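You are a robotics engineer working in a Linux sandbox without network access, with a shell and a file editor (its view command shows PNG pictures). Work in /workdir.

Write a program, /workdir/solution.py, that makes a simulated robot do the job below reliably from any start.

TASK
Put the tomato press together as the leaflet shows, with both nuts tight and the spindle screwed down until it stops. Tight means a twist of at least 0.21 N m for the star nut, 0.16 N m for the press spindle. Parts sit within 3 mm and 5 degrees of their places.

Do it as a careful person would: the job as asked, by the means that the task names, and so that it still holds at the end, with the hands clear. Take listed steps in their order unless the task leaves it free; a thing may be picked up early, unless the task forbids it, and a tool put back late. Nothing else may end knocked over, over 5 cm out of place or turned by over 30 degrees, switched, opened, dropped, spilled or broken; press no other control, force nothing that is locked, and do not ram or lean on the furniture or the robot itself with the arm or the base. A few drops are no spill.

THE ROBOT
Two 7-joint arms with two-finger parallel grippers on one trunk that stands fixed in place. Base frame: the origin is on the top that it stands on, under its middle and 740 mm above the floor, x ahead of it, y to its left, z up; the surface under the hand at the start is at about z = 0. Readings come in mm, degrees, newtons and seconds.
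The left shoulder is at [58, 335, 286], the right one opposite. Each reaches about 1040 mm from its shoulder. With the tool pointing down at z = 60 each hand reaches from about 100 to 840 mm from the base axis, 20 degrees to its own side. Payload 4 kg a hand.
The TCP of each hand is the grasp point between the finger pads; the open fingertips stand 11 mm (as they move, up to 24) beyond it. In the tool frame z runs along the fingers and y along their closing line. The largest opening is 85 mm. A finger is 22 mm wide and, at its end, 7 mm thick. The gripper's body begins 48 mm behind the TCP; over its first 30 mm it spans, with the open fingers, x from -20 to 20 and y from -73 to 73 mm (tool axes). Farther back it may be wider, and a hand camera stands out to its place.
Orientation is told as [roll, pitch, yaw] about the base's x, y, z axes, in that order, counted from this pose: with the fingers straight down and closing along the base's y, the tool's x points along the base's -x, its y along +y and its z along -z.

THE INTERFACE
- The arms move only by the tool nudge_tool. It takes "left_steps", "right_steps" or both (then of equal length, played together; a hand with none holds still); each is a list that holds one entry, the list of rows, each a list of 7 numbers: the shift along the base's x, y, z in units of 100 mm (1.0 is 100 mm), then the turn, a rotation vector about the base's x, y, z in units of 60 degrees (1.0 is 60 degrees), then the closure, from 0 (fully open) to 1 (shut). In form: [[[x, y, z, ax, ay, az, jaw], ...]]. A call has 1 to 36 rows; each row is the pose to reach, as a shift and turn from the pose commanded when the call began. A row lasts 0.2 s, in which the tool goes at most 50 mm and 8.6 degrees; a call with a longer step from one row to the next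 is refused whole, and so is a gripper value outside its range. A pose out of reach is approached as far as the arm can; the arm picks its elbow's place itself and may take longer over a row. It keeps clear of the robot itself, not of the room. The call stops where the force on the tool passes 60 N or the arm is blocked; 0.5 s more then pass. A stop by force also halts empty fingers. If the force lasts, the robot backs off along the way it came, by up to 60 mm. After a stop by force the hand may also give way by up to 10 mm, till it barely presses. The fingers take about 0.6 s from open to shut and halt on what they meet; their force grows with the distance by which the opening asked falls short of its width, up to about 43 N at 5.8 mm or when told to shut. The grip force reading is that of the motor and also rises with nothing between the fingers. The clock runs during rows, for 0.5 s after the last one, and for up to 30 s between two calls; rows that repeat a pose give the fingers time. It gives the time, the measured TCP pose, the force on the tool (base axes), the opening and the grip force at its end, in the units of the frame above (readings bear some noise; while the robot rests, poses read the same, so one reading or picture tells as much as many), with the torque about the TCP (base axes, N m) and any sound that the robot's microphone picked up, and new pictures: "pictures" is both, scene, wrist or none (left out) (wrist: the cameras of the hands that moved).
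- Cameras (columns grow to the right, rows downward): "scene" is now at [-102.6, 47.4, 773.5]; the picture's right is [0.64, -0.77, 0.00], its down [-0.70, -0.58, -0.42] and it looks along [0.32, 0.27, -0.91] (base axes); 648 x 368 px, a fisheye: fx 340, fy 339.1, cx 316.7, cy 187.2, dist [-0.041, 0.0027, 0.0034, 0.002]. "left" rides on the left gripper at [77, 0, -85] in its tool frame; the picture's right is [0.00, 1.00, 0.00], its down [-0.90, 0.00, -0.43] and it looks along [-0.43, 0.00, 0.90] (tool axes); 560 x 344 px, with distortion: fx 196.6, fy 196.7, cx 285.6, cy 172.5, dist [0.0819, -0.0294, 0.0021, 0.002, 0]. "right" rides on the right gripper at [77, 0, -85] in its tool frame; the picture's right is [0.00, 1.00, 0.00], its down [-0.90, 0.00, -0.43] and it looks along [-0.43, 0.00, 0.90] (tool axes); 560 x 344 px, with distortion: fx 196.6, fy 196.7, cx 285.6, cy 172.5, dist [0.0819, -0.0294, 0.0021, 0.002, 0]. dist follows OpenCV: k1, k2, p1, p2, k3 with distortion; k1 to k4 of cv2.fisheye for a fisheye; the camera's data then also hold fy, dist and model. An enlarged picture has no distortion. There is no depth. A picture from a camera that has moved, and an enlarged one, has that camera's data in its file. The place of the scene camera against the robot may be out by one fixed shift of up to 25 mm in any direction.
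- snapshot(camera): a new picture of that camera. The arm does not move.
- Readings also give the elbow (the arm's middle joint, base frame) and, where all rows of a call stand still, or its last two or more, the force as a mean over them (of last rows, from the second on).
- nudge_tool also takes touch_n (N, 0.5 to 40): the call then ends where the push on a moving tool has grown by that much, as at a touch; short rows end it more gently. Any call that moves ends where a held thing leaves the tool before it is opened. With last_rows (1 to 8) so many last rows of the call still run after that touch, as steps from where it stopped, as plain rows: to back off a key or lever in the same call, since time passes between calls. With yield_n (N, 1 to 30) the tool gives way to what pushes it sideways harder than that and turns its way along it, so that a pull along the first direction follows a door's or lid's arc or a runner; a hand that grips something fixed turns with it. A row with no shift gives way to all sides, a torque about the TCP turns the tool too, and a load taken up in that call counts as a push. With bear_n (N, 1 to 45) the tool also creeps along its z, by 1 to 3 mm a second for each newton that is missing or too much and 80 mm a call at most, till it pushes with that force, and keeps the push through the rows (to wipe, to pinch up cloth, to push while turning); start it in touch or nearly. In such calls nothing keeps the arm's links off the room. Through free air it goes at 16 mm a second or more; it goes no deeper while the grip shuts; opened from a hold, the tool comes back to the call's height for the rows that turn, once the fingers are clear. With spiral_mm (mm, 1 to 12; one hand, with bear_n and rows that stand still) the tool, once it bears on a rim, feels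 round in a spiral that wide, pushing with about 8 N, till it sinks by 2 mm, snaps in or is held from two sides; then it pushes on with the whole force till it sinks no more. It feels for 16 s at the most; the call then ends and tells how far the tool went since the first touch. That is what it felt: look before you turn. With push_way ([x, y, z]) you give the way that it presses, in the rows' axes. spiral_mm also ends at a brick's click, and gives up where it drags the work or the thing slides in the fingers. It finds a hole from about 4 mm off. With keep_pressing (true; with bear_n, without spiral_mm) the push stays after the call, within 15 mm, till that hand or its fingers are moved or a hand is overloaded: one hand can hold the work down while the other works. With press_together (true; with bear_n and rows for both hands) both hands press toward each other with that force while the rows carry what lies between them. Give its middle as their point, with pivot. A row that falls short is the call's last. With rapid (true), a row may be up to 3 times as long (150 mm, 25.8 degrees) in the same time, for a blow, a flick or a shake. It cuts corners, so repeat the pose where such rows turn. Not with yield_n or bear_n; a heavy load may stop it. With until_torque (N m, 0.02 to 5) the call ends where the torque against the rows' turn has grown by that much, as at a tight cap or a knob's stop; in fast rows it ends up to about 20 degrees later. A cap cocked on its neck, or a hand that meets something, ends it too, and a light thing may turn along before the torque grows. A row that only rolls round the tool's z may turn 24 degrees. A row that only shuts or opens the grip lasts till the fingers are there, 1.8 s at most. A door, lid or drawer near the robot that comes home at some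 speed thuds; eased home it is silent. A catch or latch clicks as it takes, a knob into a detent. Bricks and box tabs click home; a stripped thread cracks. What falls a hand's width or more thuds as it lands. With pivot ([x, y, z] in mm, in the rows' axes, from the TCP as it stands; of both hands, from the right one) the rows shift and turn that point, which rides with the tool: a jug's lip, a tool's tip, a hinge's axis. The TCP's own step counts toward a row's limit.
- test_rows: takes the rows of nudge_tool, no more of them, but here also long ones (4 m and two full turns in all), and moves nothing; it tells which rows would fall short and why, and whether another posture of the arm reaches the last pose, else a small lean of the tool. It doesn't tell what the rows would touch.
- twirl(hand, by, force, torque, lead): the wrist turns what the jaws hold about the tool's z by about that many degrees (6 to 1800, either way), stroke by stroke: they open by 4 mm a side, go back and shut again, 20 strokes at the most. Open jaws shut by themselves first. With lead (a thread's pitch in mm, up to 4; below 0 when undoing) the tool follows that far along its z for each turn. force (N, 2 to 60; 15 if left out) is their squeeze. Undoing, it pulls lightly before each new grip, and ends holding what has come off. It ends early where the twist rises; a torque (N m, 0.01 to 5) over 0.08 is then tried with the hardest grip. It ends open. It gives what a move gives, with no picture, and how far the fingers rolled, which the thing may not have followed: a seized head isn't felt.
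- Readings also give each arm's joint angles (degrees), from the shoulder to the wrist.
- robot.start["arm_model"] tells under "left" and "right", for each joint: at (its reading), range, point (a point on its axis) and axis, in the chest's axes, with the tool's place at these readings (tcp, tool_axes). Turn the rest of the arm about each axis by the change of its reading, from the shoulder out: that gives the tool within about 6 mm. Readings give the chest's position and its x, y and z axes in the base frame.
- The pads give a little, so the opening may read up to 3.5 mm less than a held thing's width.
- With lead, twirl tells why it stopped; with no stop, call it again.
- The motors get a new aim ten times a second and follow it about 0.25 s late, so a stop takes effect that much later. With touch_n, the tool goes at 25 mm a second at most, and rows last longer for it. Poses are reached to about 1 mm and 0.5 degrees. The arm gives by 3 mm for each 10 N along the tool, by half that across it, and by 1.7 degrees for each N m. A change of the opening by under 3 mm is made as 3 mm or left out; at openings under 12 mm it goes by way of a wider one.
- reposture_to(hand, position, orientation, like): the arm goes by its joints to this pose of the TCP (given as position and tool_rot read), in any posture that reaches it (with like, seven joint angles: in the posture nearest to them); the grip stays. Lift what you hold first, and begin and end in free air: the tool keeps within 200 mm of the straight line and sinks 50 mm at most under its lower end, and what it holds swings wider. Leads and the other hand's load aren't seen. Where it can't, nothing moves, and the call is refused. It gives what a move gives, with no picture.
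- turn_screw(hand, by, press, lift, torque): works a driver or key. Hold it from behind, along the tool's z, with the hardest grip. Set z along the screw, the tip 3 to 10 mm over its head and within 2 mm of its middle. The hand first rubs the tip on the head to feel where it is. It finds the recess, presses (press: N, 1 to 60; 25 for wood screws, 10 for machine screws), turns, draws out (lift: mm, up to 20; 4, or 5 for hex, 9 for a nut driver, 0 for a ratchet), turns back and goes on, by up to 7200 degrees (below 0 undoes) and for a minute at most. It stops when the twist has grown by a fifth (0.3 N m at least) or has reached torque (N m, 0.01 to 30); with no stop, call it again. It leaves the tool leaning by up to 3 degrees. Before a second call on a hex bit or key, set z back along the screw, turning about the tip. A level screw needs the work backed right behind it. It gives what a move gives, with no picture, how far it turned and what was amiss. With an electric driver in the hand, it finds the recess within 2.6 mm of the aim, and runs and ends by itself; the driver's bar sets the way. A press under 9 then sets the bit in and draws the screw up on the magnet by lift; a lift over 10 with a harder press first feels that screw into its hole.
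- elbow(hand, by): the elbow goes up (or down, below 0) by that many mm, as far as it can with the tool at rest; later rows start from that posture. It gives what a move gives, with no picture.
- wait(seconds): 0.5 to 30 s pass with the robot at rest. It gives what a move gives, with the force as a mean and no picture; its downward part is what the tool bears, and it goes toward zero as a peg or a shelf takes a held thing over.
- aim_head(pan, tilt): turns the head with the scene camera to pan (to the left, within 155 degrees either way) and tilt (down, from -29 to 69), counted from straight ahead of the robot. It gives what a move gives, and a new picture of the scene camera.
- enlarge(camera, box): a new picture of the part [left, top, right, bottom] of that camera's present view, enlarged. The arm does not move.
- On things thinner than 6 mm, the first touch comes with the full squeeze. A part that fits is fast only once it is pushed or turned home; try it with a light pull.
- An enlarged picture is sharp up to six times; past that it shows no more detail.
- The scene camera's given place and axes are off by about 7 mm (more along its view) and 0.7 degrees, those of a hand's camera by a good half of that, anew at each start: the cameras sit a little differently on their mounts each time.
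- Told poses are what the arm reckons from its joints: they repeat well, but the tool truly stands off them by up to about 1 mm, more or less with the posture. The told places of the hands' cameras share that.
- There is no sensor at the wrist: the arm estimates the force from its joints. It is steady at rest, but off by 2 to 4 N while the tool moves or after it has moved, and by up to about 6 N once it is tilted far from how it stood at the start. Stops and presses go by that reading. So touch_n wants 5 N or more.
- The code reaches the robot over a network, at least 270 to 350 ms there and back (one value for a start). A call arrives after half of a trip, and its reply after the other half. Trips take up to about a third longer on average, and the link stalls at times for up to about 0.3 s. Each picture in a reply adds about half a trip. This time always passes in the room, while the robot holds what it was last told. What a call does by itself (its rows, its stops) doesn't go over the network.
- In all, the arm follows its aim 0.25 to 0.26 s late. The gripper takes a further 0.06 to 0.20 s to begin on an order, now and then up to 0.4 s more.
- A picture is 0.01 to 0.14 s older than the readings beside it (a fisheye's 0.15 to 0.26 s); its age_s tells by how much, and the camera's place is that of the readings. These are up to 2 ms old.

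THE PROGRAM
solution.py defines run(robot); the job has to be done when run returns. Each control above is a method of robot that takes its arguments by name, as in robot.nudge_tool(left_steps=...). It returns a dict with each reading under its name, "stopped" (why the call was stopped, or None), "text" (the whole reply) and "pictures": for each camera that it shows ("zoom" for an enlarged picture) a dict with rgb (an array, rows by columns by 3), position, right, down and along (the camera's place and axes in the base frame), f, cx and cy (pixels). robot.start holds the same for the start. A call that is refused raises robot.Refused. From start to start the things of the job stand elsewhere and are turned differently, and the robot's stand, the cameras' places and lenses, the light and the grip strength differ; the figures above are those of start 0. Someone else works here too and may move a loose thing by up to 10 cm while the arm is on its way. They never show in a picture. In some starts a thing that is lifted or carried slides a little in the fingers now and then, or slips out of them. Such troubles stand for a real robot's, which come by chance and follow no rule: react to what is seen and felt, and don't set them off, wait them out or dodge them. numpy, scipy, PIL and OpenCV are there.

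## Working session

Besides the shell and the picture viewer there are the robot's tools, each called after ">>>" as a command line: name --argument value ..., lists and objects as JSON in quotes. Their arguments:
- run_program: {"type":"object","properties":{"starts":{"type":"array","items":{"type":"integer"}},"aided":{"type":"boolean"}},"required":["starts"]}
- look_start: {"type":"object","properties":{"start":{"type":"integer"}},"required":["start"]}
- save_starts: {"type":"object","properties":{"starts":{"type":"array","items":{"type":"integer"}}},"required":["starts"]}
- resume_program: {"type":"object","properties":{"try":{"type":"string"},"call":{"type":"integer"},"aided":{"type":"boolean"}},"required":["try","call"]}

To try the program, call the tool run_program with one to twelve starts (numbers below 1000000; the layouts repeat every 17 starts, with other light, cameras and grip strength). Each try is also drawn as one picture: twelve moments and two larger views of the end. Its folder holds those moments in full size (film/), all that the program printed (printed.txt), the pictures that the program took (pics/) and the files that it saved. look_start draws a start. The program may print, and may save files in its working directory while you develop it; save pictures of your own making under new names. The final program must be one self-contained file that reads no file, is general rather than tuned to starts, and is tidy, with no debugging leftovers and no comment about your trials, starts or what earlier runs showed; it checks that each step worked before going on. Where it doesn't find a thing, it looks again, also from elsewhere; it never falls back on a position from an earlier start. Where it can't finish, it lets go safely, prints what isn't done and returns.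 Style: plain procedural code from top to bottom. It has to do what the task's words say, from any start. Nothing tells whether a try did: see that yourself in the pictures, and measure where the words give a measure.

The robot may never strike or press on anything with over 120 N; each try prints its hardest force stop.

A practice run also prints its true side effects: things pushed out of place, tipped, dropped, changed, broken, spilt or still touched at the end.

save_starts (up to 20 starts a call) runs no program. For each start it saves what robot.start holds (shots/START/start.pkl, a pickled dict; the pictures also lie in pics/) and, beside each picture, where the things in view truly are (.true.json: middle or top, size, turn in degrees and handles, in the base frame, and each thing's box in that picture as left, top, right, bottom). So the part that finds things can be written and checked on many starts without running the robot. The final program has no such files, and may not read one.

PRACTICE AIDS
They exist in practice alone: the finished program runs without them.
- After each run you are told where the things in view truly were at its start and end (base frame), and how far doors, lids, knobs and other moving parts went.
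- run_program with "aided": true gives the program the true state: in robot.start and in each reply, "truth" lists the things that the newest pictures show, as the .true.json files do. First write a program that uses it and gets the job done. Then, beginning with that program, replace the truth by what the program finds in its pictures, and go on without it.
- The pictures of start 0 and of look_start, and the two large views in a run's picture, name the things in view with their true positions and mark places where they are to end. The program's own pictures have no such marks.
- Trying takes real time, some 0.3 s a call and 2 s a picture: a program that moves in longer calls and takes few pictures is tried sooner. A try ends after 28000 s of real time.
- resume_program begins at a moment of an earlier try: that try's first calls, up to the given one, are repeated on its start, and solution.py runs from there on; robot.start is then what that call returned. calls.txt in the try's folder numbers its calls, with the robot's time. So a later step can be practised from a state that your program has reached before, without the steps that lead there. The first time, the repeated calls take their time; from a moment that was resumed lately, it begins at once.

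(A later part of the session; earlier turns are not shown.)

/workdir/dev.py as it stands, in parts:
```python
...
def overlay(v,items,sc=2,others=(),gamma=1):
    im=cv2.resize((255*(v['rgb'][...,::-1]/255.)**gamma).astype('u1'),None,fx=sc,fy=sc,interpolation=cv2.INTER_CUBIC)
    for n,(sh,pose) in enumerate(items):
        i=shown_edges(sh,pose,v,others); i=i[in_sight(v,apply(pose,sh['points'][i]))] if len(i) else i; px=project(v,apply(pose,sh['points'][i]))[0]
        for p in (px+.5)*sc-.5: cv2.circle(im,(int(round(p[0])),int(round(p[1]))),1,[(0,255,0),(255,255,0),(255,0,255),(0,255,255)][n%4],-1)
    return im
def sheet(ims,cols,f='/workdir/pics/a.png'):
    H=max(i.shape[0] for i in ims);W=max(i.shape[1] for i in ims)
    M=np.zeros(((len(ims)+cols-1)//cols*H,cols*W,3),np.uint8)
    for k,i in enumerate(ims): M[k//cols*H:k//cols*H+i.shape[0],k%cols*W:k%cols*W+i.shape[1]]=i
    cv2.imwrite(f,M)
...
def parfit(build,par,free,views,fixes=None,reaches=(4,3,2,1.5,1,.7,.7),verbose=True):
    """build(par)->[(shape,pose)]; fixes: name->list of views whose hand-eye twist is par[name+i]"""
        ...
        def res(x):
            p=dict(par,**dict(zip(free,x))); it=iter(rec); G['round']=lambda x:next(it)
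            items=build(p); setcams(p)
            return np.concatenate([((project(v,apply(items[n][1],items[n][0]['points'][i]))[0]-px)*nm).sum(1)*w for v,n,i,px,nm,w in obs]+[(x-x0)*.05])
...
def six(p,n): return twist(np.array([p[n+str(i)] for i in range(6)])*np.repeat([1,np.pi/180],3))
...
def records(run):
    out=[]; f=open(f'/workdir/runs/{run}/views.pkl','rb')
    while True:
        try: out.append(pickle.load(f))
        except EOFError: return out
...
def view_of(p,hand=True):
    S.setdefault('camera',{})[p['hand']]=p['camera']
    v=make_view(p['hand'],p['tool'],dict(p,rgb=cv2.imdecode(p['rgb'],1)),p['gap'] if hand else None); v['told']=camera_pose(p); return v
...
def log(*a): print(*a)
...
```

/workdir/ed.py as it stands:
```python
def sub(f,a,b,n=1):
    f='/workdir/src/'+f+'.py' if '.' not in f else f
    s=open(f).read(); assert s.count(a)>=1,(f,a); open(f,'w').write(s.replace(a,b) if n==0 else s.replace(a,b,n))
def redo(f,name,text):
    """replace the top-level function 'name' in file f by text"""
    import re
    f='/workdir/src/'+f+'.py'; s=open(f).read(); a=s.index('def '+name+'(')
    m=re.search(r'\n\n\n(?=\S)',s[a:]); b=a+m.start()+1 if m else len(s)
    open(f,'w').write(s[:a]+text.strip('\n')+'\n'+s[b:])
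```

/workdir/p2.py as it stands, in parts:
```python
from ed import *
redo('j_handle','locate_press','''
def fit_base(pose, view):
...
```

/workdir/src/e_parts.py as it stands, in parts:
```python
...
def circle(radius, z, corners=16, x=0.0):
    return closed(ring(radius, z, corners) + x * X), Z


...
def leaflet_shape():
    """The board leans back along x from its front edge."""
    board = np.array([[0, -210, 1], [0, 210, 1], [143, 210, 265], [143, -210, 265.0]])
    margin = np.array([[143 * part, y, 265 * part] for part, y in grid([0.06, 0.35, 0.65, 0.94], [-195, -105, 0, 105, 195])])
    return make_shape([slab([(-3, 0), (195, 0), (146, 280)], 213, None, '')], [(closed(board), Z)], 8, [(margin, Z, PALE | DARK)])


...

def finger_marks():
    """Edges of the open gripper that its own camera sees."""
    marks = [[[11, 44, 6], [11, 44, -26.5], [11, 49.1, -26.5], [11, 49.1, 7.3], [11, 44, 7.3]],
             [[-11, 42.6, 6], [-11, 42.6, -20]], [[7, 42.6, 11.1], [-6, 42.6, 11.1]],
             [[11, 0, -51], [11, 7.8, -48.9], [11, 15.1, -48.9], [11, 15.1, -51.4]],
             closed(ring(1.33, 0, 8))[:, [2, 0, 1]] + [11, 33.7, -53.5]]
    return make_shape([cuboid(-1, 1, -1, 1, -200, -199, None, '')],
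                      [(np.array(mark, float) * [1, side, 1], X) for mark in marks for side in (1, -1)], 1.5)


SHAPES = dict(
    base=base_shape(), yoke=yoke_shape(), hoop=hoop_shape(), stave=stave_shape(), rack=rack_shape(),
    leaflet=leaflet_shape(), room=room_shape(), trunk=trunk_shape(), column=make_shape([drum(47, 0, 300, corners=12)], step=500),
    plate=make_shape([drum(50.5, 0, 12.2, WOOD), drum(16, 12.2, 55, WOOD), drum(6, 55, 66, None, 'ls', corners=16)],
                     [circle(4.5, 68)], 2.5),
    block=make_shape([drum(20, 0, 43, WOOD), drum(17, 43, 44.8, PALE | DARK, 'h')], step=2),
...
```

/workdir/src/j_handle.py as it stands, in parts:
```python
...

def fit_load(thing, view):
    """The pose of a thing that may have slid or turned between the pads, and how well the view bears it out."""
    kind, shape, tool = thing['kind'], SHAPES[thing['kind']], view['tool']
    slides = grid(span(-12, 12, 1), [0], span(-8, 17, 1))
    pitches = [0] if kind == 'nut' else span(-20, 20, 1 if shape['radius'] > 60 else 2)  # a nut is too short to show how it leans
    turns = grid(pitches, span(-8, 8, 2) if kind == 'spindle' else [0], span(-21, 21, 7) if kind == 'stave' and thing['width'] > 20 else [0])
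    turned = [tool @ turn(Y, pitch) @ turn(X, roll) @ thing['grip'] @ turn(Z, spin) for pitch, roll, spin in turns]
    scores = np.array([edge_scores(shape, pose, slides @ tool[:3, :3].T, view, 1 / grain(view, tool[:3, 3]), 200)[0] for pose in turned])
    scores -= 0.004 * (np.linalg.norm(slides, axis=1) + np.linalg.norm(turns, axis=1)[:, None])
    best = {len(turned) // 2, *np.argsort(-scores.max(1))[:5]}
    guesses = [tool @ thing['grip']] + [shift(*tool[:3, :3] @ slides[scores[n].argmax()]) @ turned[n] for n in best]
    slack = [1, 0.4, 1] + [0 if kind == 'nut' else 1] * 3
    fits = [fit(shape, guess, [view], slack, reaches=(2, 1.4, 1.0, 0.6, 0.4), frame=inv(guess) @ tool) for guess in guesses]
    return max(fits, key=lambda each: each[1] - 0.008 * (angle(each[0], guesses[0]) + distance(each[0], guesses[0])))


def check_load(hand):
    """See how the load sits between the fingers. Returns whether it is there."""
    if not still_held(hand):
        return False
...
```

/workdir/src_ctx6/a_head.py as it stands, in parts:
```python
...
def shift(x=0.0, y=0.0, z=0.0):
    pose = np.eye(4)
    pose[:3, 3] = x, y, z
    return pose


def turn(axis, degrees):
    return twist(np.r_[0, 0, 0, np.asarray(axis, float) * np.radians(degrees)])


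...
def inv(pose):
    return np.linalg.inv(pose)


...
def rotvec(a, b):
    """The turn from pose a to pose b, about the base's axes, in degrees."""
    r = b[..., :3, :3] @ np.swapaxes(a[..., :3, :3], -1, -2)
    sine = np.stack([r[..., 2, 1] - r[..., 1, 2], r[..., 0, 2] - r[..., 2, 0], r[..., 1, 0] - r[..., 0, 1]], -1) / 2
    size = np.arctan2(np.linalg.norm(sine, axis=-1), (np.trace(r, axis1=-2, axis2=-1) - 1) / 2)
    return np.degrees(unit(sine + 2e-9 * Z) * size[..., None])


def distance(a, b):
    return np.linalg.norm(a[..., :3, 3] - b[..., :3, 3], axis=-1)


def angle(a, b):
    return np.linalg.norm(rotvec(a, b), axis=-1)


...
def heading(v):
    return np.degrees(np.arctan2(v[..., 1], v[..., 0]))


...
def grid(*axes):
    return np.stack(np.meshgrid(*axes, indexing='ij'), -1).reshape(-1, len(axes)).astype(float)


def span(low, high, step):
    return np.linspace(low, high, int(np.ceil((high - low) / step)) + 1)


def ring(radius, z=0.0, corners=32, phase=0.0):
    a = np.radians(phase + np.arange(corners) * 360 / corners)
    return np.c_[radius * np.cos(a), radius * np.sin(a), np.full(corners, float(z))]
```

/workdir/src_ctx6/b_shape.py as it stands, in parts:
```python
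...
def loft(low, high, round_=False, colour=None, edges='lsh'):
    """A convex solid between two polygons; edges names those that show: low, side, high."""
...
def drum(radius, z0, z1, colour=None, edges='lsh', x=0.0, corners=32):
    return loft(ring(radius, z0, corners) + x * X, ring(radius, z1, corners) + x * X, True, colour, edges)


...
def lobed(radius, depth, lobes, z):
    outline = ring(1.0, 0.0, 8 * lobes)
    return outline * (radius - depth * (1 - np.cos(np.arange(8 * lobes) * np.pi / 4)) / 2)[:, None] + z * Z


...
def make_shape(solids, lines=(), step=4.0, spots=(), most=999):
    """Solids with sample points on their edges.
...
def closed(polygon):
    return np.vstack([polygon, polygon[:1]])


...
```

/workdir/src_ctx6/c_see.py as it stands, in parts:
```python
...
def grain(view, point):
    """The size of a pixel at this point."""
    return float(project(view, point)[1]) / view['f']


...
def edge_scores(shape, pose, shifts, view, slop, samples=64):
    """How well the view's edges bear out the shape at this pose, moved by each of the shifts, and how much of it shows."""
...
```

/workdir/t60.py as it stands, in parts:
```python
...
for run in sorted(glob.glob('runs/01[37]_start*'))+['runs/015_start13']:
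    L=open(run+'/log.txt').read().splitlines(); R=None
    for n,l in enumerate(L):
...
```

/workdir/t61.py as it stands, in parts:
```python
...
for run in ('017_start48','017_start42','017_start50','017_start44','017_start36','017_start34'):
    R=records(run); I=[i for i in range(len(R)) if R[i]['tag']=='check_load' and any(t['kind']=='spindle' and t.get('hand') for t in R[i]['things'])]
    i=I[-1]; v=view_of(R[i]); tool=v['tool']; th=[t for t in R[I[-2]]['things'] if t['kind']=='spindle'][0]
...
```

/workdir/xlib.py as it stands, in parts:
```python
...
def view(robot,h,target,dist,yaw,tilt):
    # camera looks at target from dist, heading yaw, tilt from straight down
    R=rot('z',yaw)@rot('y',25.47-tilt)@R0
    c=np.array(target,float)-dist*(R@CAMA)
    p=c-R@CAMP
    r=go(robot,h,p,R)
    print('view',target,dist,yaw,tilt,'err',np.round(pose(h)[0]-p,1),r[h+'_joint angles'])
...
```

View /workdir/pics/a.png

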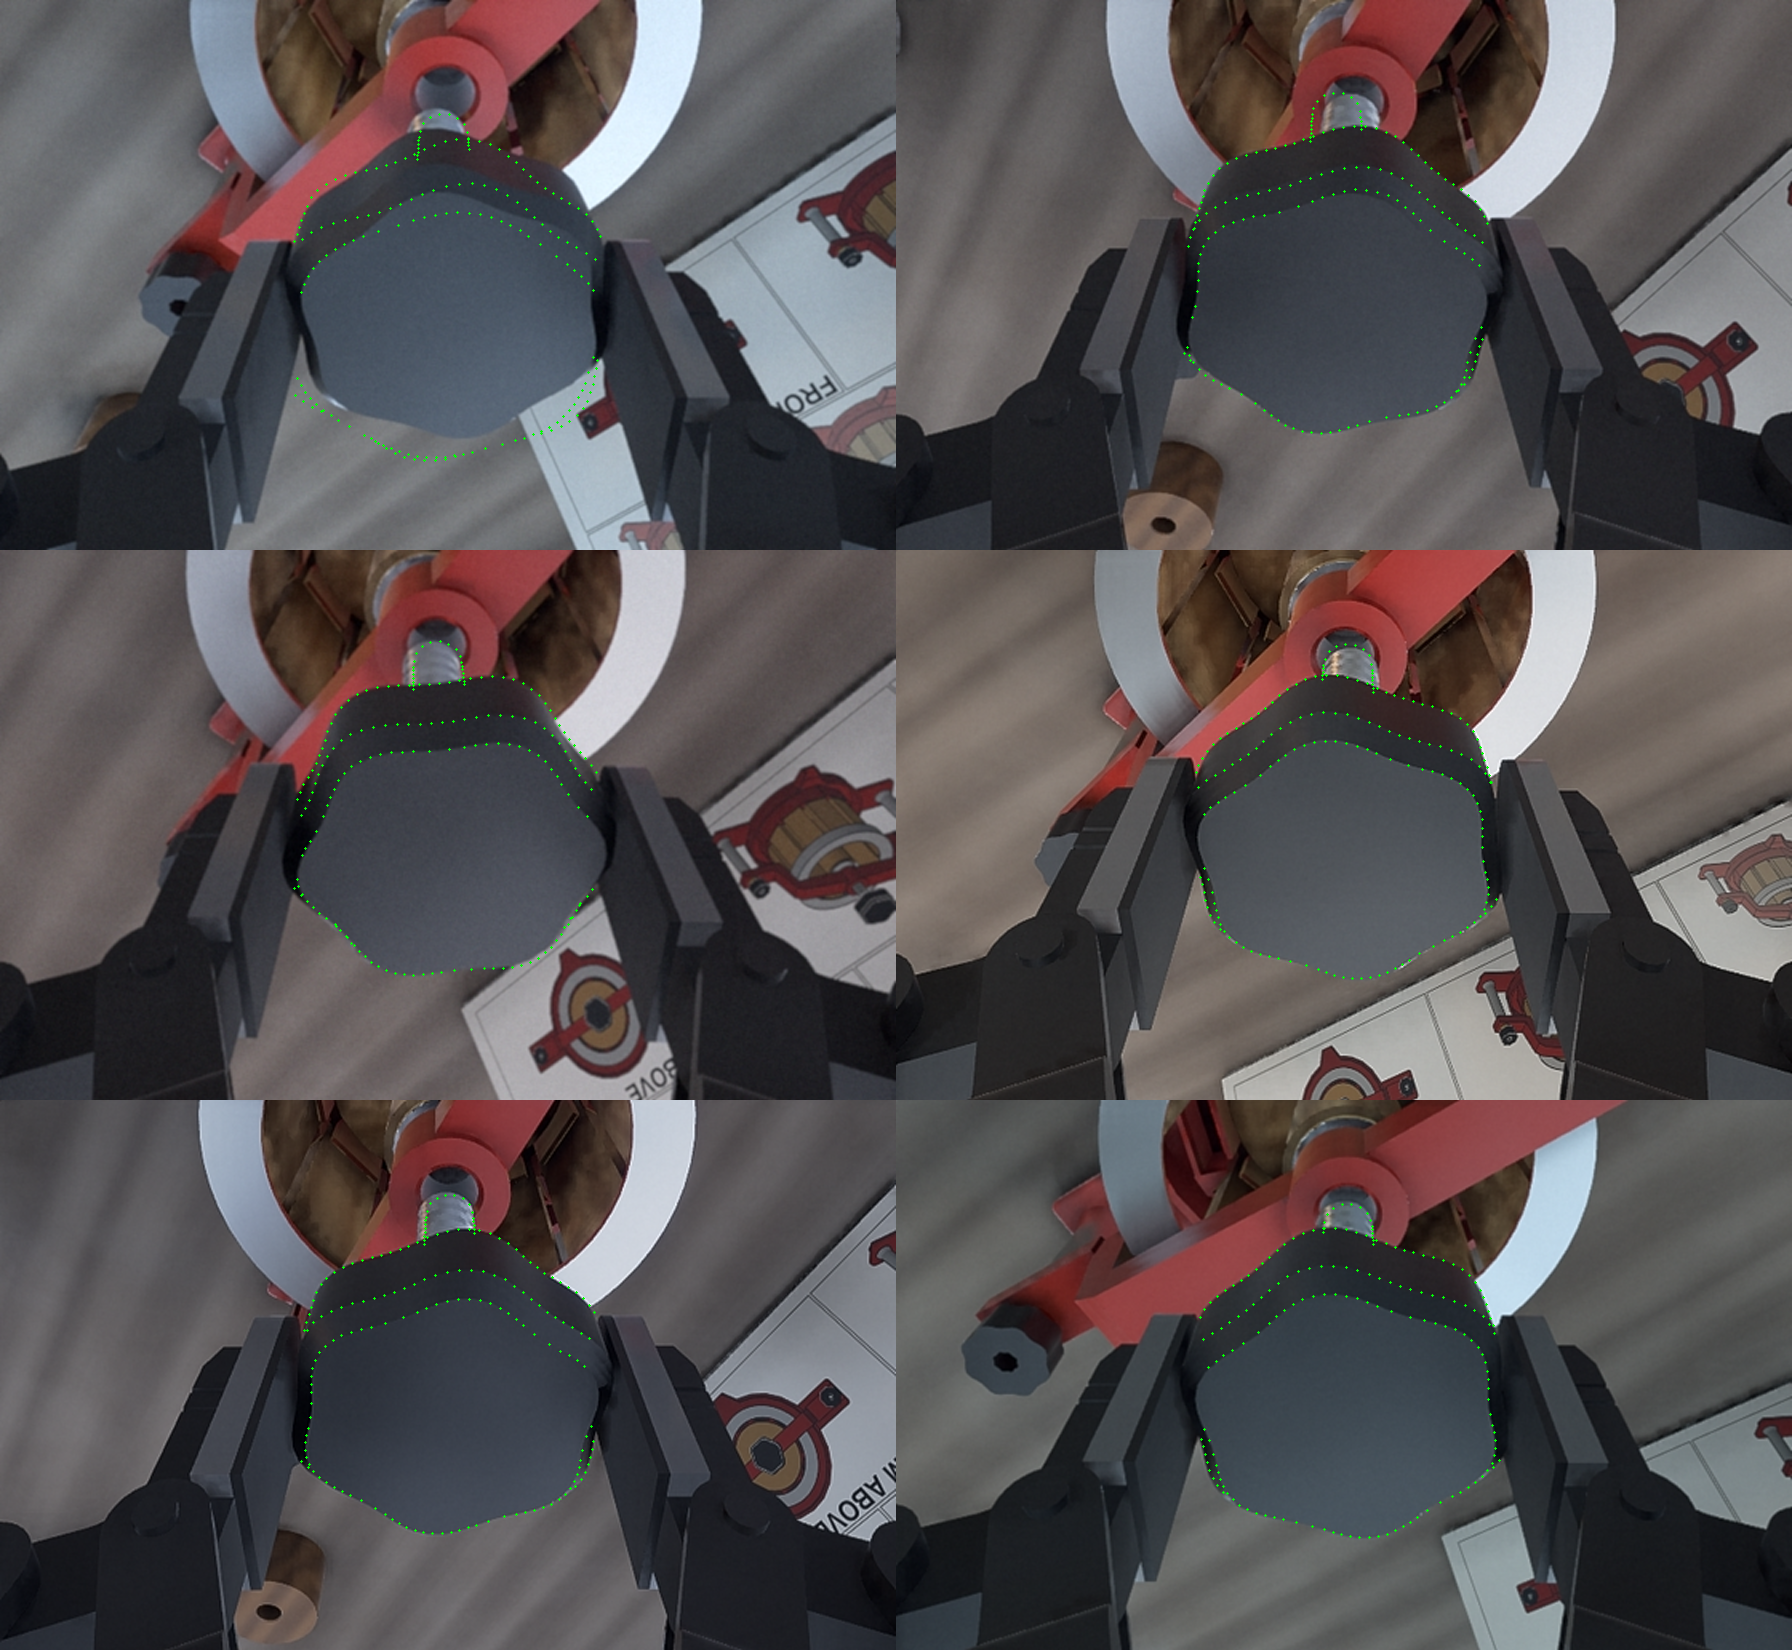

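```bash
cd /workdir; cat > p4.py <<'EOF'
from ed import *
sub('e_parts','''def finger_marks():''','''def knob_shape():
    """The spindle with the lobes of its knob, as its own hand's camera sees it."""
    low, shoulder, top = lobed(27, 2.7, 6, 58), lobed(27, 2.7, 6, 70.7), lobed(24.3, 2.45, 6, 74)
    solids = [drum(6.6, 1.5, 58, None, 's', corners=24), loft(low, shoulder, True, None, 'ls'), loft(shoulder, top, True, None, 'lh')]
    return make_shape(solids, [(closed(ring(6.0, 0, 72)), Z)], 1.6)


def finger_marks():''')
sub('e_parts','''leaflet=leaflet_shape(), room''','''knob=knob_shape(), leaflet=leaflet_shape(), room''')
redo('j_handle','fit_load','''
def fit_load(thing, view):
    """The pose of a thing that may have slid or turned between the pads, and how well the view bears it out."""
    kind, tool = thing['kind'], view['tool']
    shape, slides = SHAPES['knob' if kind == 'spindle' else kind], grid(span(-12, 12, 1), [0], span(-8, 17, 1))
    pitches = [0] if kind == 'nut' else span(-20, 20, 1 if shape['radius'] > 60 else 2)  # a nut is too short to show how it leans
    spins = span(-28, 28, 7) if kind == 'spindle' else span(-21, 21, 7) if kind == 'stave' and thing['width'] > 20 else [0]
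    turns = grid(pitches, span(-6, 6, 3) if kind == 'spindle' else [0], spins)
    turned = [tool @ turn(Y, pitch) @ turn(X, roll) @ thing['grip'] @ turn(Z, spin) for pitch, roll, spin in turns]
    scores = np.array([edge_scores(shape, pose, slides @ tool[:3, :3].T, view, 1 / grain(view, tool[:3, 3]), 200)[0] for pose in turned])
    scores -= 0.004 * (np.linalg.norm(slides, axis=1) + np.linalg.norm(turns * [1, 1, kind != 'spindle'], axis=1)[:, None])
    best = {len(turned) // 2, *np.argsort(-scores.max(1))[:5 + len(turned) // 50]}
    guesses = [tool @ thing['grip']] + [shift(*tool[:3, :3] @ slides[scores[n].argmax()]) @ turned[n] for n in best]
    slack = [1, 0.4, 1] + [0 if kind == 'nut' else 1] * 3
    fits = [fit(shape, guess, [view], slack, reaches=(2, 1.4, 1.0, 0.6, 0.4), frame=inv(guess) @ tool) for guess in guesses]
    if kind == 'spindle':
        fits = [(pose @ turn(Z, -heading((inv(guesses[0]) @ pose)[:, 0])), support) for pose, support in fits]
    return max(fits, key=lambda each: each[1] - 0.008 * (angle(each[0], guesses[0]) + distance(each[0], guesses[0])))
''')
EOF
python3 p4.py; cat > t62.py <<'EOF'
from dev import *
ims=[]; G=globals(); _fit=fit
def fit(*a,**k):
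    r=_fit(*a,**k); G['all'].append(r); return r
import dev; vars(dev)['fit']=fit
for run in sorted(glob.glob('runs/01[3-7]_start*')):
    if 'pick spindle' not in open(run+'/log.txt').read(): continue
    R=records(run[5:]); I=[i for i in range(len(R)) if R[i]['tag']=='check_load' and any(t['kind']=='spindle' and t.get('hand') for t in R[i]['things'])]
    th=None; out=[]
    for i in I:
        t=[t for t in R[i]['things'] if t['kind']=='spindle' and t.get('hand')][0]
        if th is None or distance(th['origin'],t['origin'])>1: th=dict(t); out.append('|')
        v=view_of(R[i]); G['all']=[]; t0=time.process_time(); pose,s=fit_load(th,v); g=inv(v['tool'])@pose
        ch=g@inv(th['grip']); th['grip']=g
        out.append('%.2f tip %s rot %s'%(s,g[:3,3].round(1),rotvec(np.eye(4),ch)[:2].round(1)))
        raw=min(G['all'],key=lambda e:abs(e[1]-s)+distance(e[0],pose))[0]
    im=overlay(v,[(SHAPES['knob'],raw)],1.2)[:,150:520]; cv2.putText(im,run[5:],(5,15),0,.5,(255,255,255)); ims.append(im)
    print(run[5:],' '.join(out[-3:]).replace('  ',' '),'%.1fs'%(time.process_time()-t0))
sheet(ims,5)
EOF
python3 t62.py
```

```text
013_start18 | 0.93 tip [-0.3 -0.1 77.7] rot [0.1 0.3] 0.94 tip [-0.5 -0.8 78. ] rot [0.6 0. ] 4.9s
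013_start20 | 0.96 tip [ 1.1 -3.4 77.2] rot [3.1 0.6] 0.94 tip [ 1. -3.6 77.3] rot [ 0.2 -0.1] 4.5s
013_start23 | 0.92 tip [-65.7  0.4 14.1] rot [0. 0.6] 0.93 tip [-66.1  0.2 14.5] rot [-0. -0.] 4.8s
013_start24 | 0.94 tip [ 0.6 0.3 76.8] rot [-0.3 0.3] 0.95 tip [ 0.6 0.4 77.1] rot [-0.1 0.1] 5.0s
013_start29 | 0.93 tip [ 0.5 1.1 76.3] rot [-1.  0.3] 0.93 tip [ 0.3 1.2 76.4] rot [-0. -0.] 5.4s
013_start30 | 0.74 tip [ 1.9 4.7 76.3] rot [-4.  1.4] 0.94 tip [ 1.5 5.5 76.7] rot [-0.9 0.1] 4.3s
013_start32 | 0.89 tip [ 3.7 -0. 72. ] rot [0.2 1. ] 0.94 tip [ 3.6 -0. 72.2] rot [0. 0.] 5.3s
015_start15 | 0.92 tip [ 3. -0.3 72.4] rot [0.4 0.4] 0.91 tip [ 3.1 -0.3 72.1] rot [-0. -0.] 4.8s
015_start3 | 0.89 tip [-0.1 0.2 77.2] rot [-0.2 0.5] 0.92 tip [-0.1 0.1 77.3] rot [0.1 0.1] 4.5s
015_start6 | 0.88 tip [-0.3 1.8 75.5] rot [-1.7 0.1] 0.90 tip [-0.4 2. 75.7] rot [-0.2 0.1] 4.6s
017_start34 | 0.92 tip [-0. -0.9 76.1] rot [0.8 0. ] 0.96 tip [ 0.5 -1.4 76.1] rot [0.5 0.5] 3.8s
017_start36 | 0.92 tip [-0.3 -0.5 77.2] rot [0.4 0.1] 0.94 tip [-0.3 -0.5 77.2] rot [ 0. -0.] 4.6s
017_start42 | 0.85 tip [ 0.5 3.9 76.4] rot [-3.4 -0.2] 0.89 tip [ 0.4 3.7 76.5] rot [ 0.1 -0.1] 4.5s
017_start44 | 0.94 tip [-3.1 1. 79.8] rot [-0.7 -0.3] 0.95 tip [-3.2 0.8 80.1] rot [0.2 0. ] 4.2s
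017_start48 | 0.89 tip [ 0.7 -1.9 81.4] rot [ 1.8 -0.3] 0.93 tip [ 0.7 -3.3 81.3] rot [1.1 0. ] 3.6s
017_start50 | 0.90 tip [-0. -1.6 78.6] rot [ 1.7 -0.2] 0.94 tip [ 0. -1.6 78.5] rot [ 0.1 -0.1] 5.0s
```

View /workdir/pics/a.png

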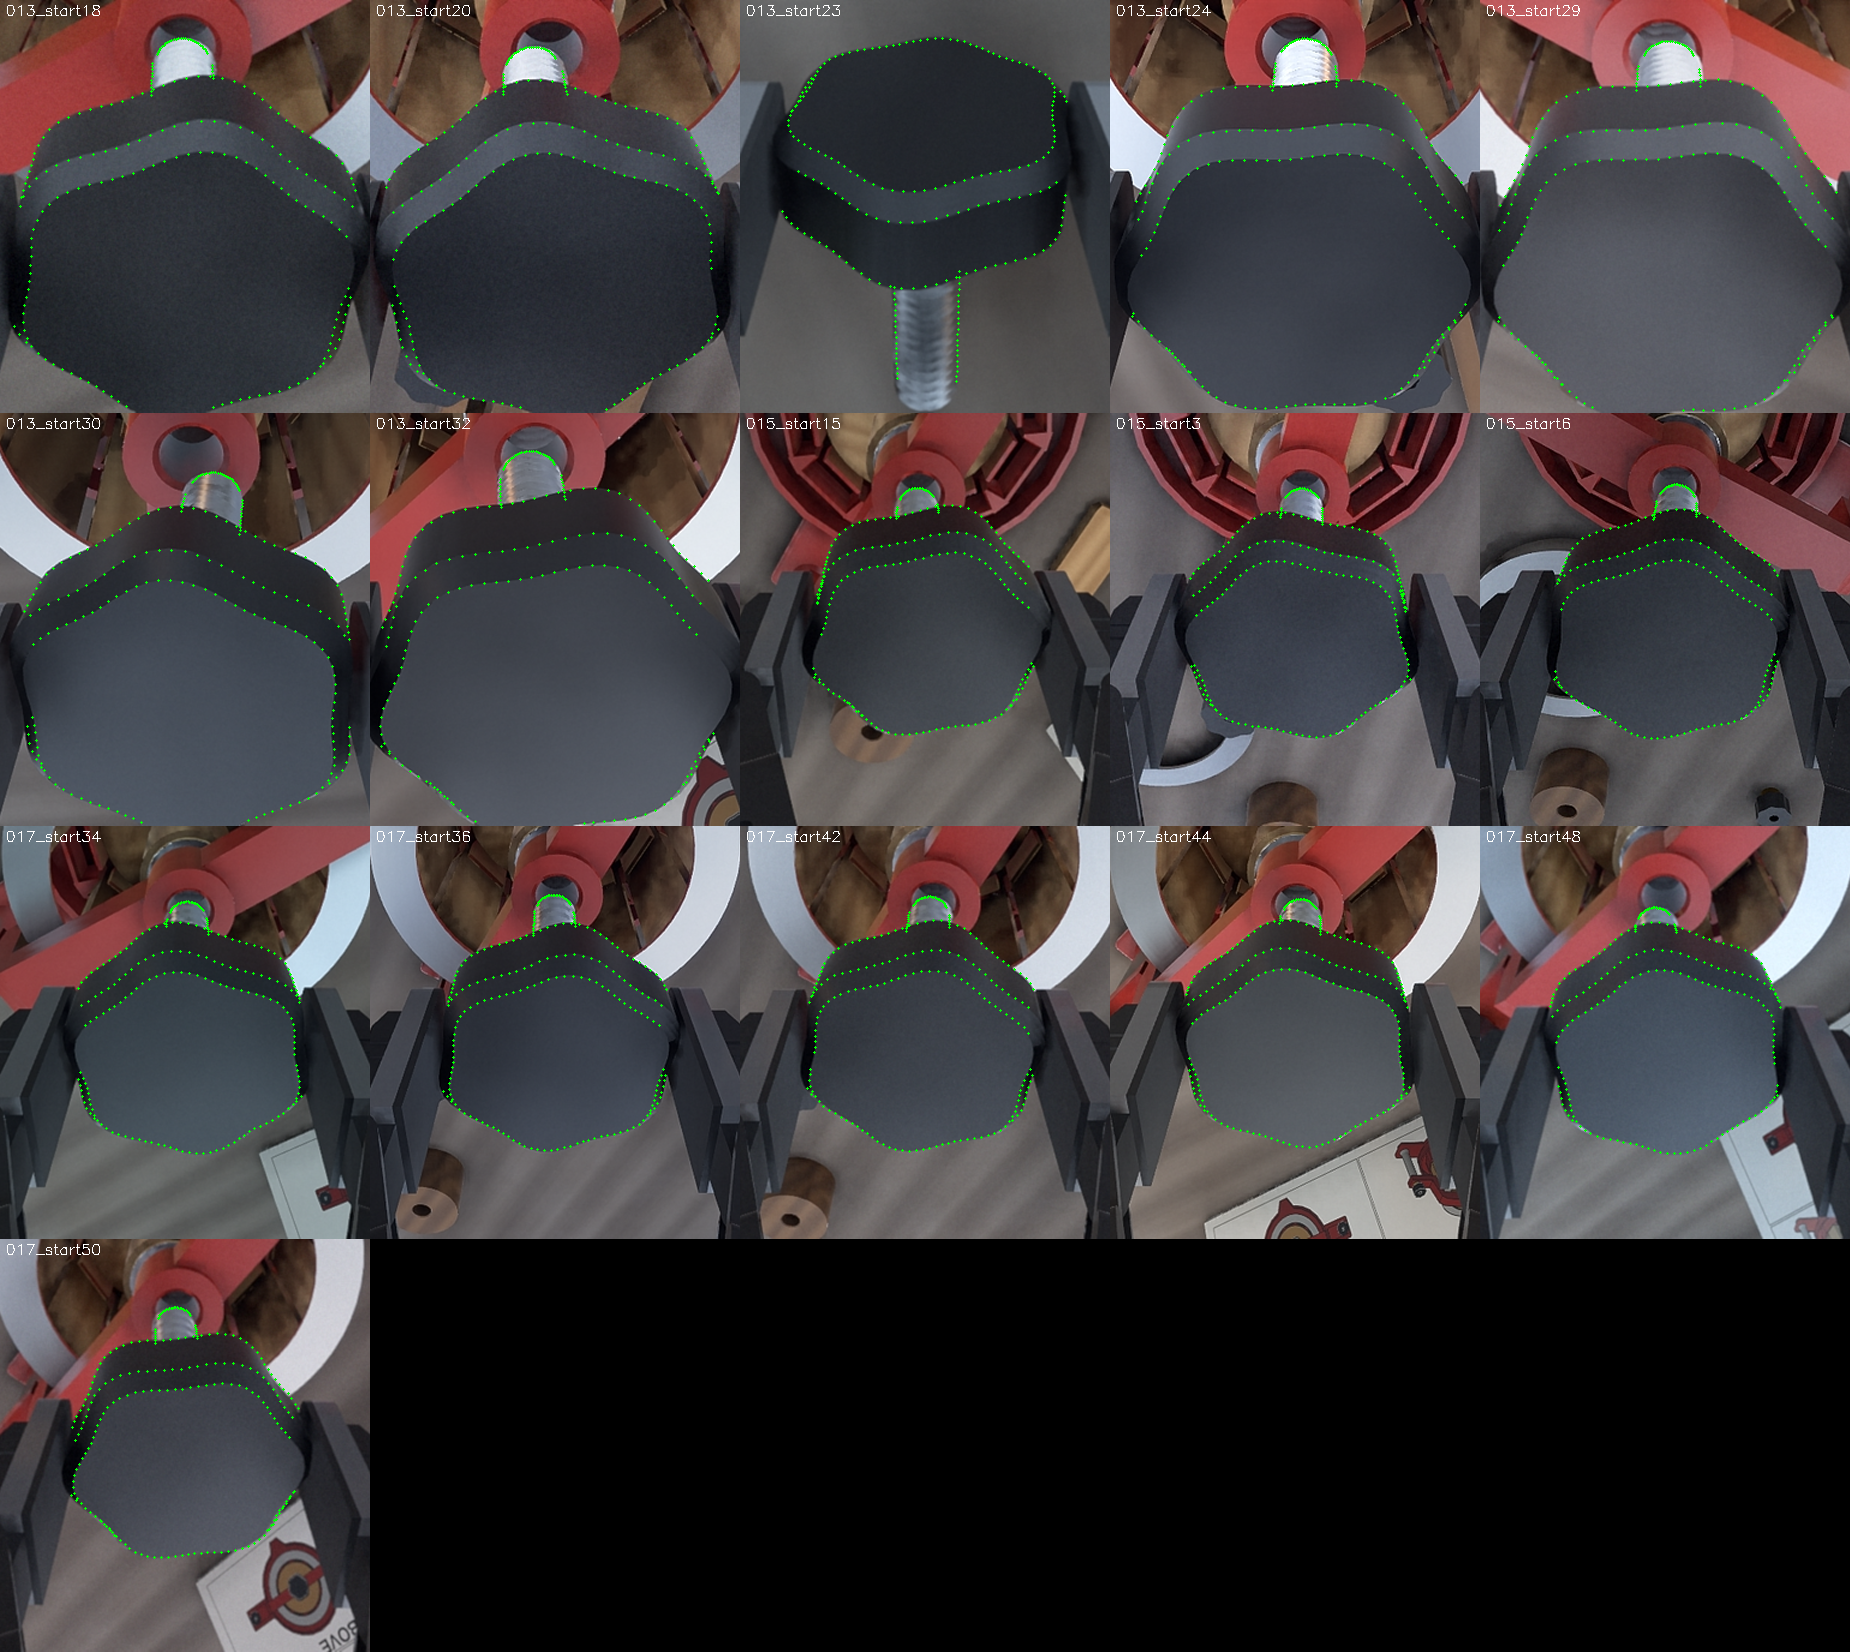

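```bash
cd /workdir; cat > t63.py <<'EOF'
from dev import *
def nshape(p,n):
    return make_shape([drum(p['rh'],0,8,None,'ls',corners=16),loft(lobed(p['R'],p['d'],n,p['zl']),lobed(p['R'],p['d'],n,22),True,None,'lsh')],[circle(p['h'],22,16)],1.0)
P=dict(R=15,d=1.4,zl=8,rh=8.5,h=3.9)
ims=[]
for run in ('017_start48','017_start42','017_start50','017_start44','017_start36','017_start34'):
    R=records(run); I=[i for i in range(len(R)) if R[i]['tag']=='check_load' and any(t['kind']=='nut' and t.get('hand') for t in R[i]['things'])]
    i=I[-1]; v=view_of(R[i]); tool=v['tool']; th=[t for t in R[i]['things'] if t['kind']=='nut' and t.get('hand')][0]
    g=tool@th['grip']; res=[]
    for n in (6,7,8,9):
        sh=nshape(P,n)
        fits=[fit(sh,g@turn(Z,a),[v],[1,0.4,1,0,0,3],reaches=(1.4,1,.6,.4),frame=inv(g@turn(Z,a))@tool) for a in np.arange(0,360/n,4)]
        res.append((*max(fits,key=lambda e:e[1]),n))
    pose,s,n=max(res,key=lambda e:e[1]); print(run,[round(r[1],2) for r in res])
    par=dict(P,**{'p%d'%k:0. for k in range(6)})
    build=lambda p:[(nshape(p,n),pose@six(p,'p'))]
    par=parfit(build,par,['R','d','zl','rh','h','p0','p1','p5'],[v],reaches=(1,.7,.5))
    ims.append(overlay(v,build(par),1.6)[:,200:700])
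sheet(ims,3)
EOF
python3 t63.py
```

```text
017_start48 [np.float64(0.67), np.float64(0.7), np.float64(0.95), np.float64(0.71)]
med 0.026 {'R': 15.09, 'd': 1.41, 'zl': 8.36, 'rh': 9.33, 'h': 4.04, 'p0': 0.03, 'p1': 0.02, 'p5': -1.29}
017_start42 [np.float64(0.71), np.float64(0.71), np.float64(0.93), np.float64(0.74)]
med 0.044 {'R': 14.9, 'd': 1.32, 'zl': 8.31, 'rh': 8.99, 'h': 4.02, 'p0': 0.02, 'p1': -0.07, 'p5': 0.52}
017_start50 [np.float64(0.76), np.float64(0.75), np.float64(0.95), np.float64(0.71)]
med 0.05 {'R': 14.9, 'd': 1.46, 'zl': 8.64, 'rh': 9.46, 'h': 3.95, 'p0': -0.05, 'p1': 0.15, 'p5': -0.15}
017_start44 [np.float64(0.71), np.float64(0.72), np.float64(0.95), np.float64(0.72)]
med 0.024 {'R': 14.94, 'd': 1.43, 'zl': 7.8, 'rh': 10.23, 'h': 4.11, 'p0': -0.01, 'p1': -0.03, 'p5': -0.01}
017_start36 [np.float64(0.7), np.float64(0.7), np.float64(0.93), np.float64(0.71)]
med 0.038 {'R': 14.9, 'd': 1.33, 'zl': 8.15, 'rh': 9.0, 'h': 4.1, 'p0': 0.02, 'p1': 0.05, 'p5': -0.18}
017_start34 [np.float64(0.7), np.float64(0.68), np.float64(0.96), np.float64(0.73)]
med 0.035 {'R': 14.88, 'd': 1.34, 'zl': 8.32, 'rh': 13.28, 'h': 4.04, 'p0': 0.09, 'p1': 0.0, 'p5': 0.5}
```

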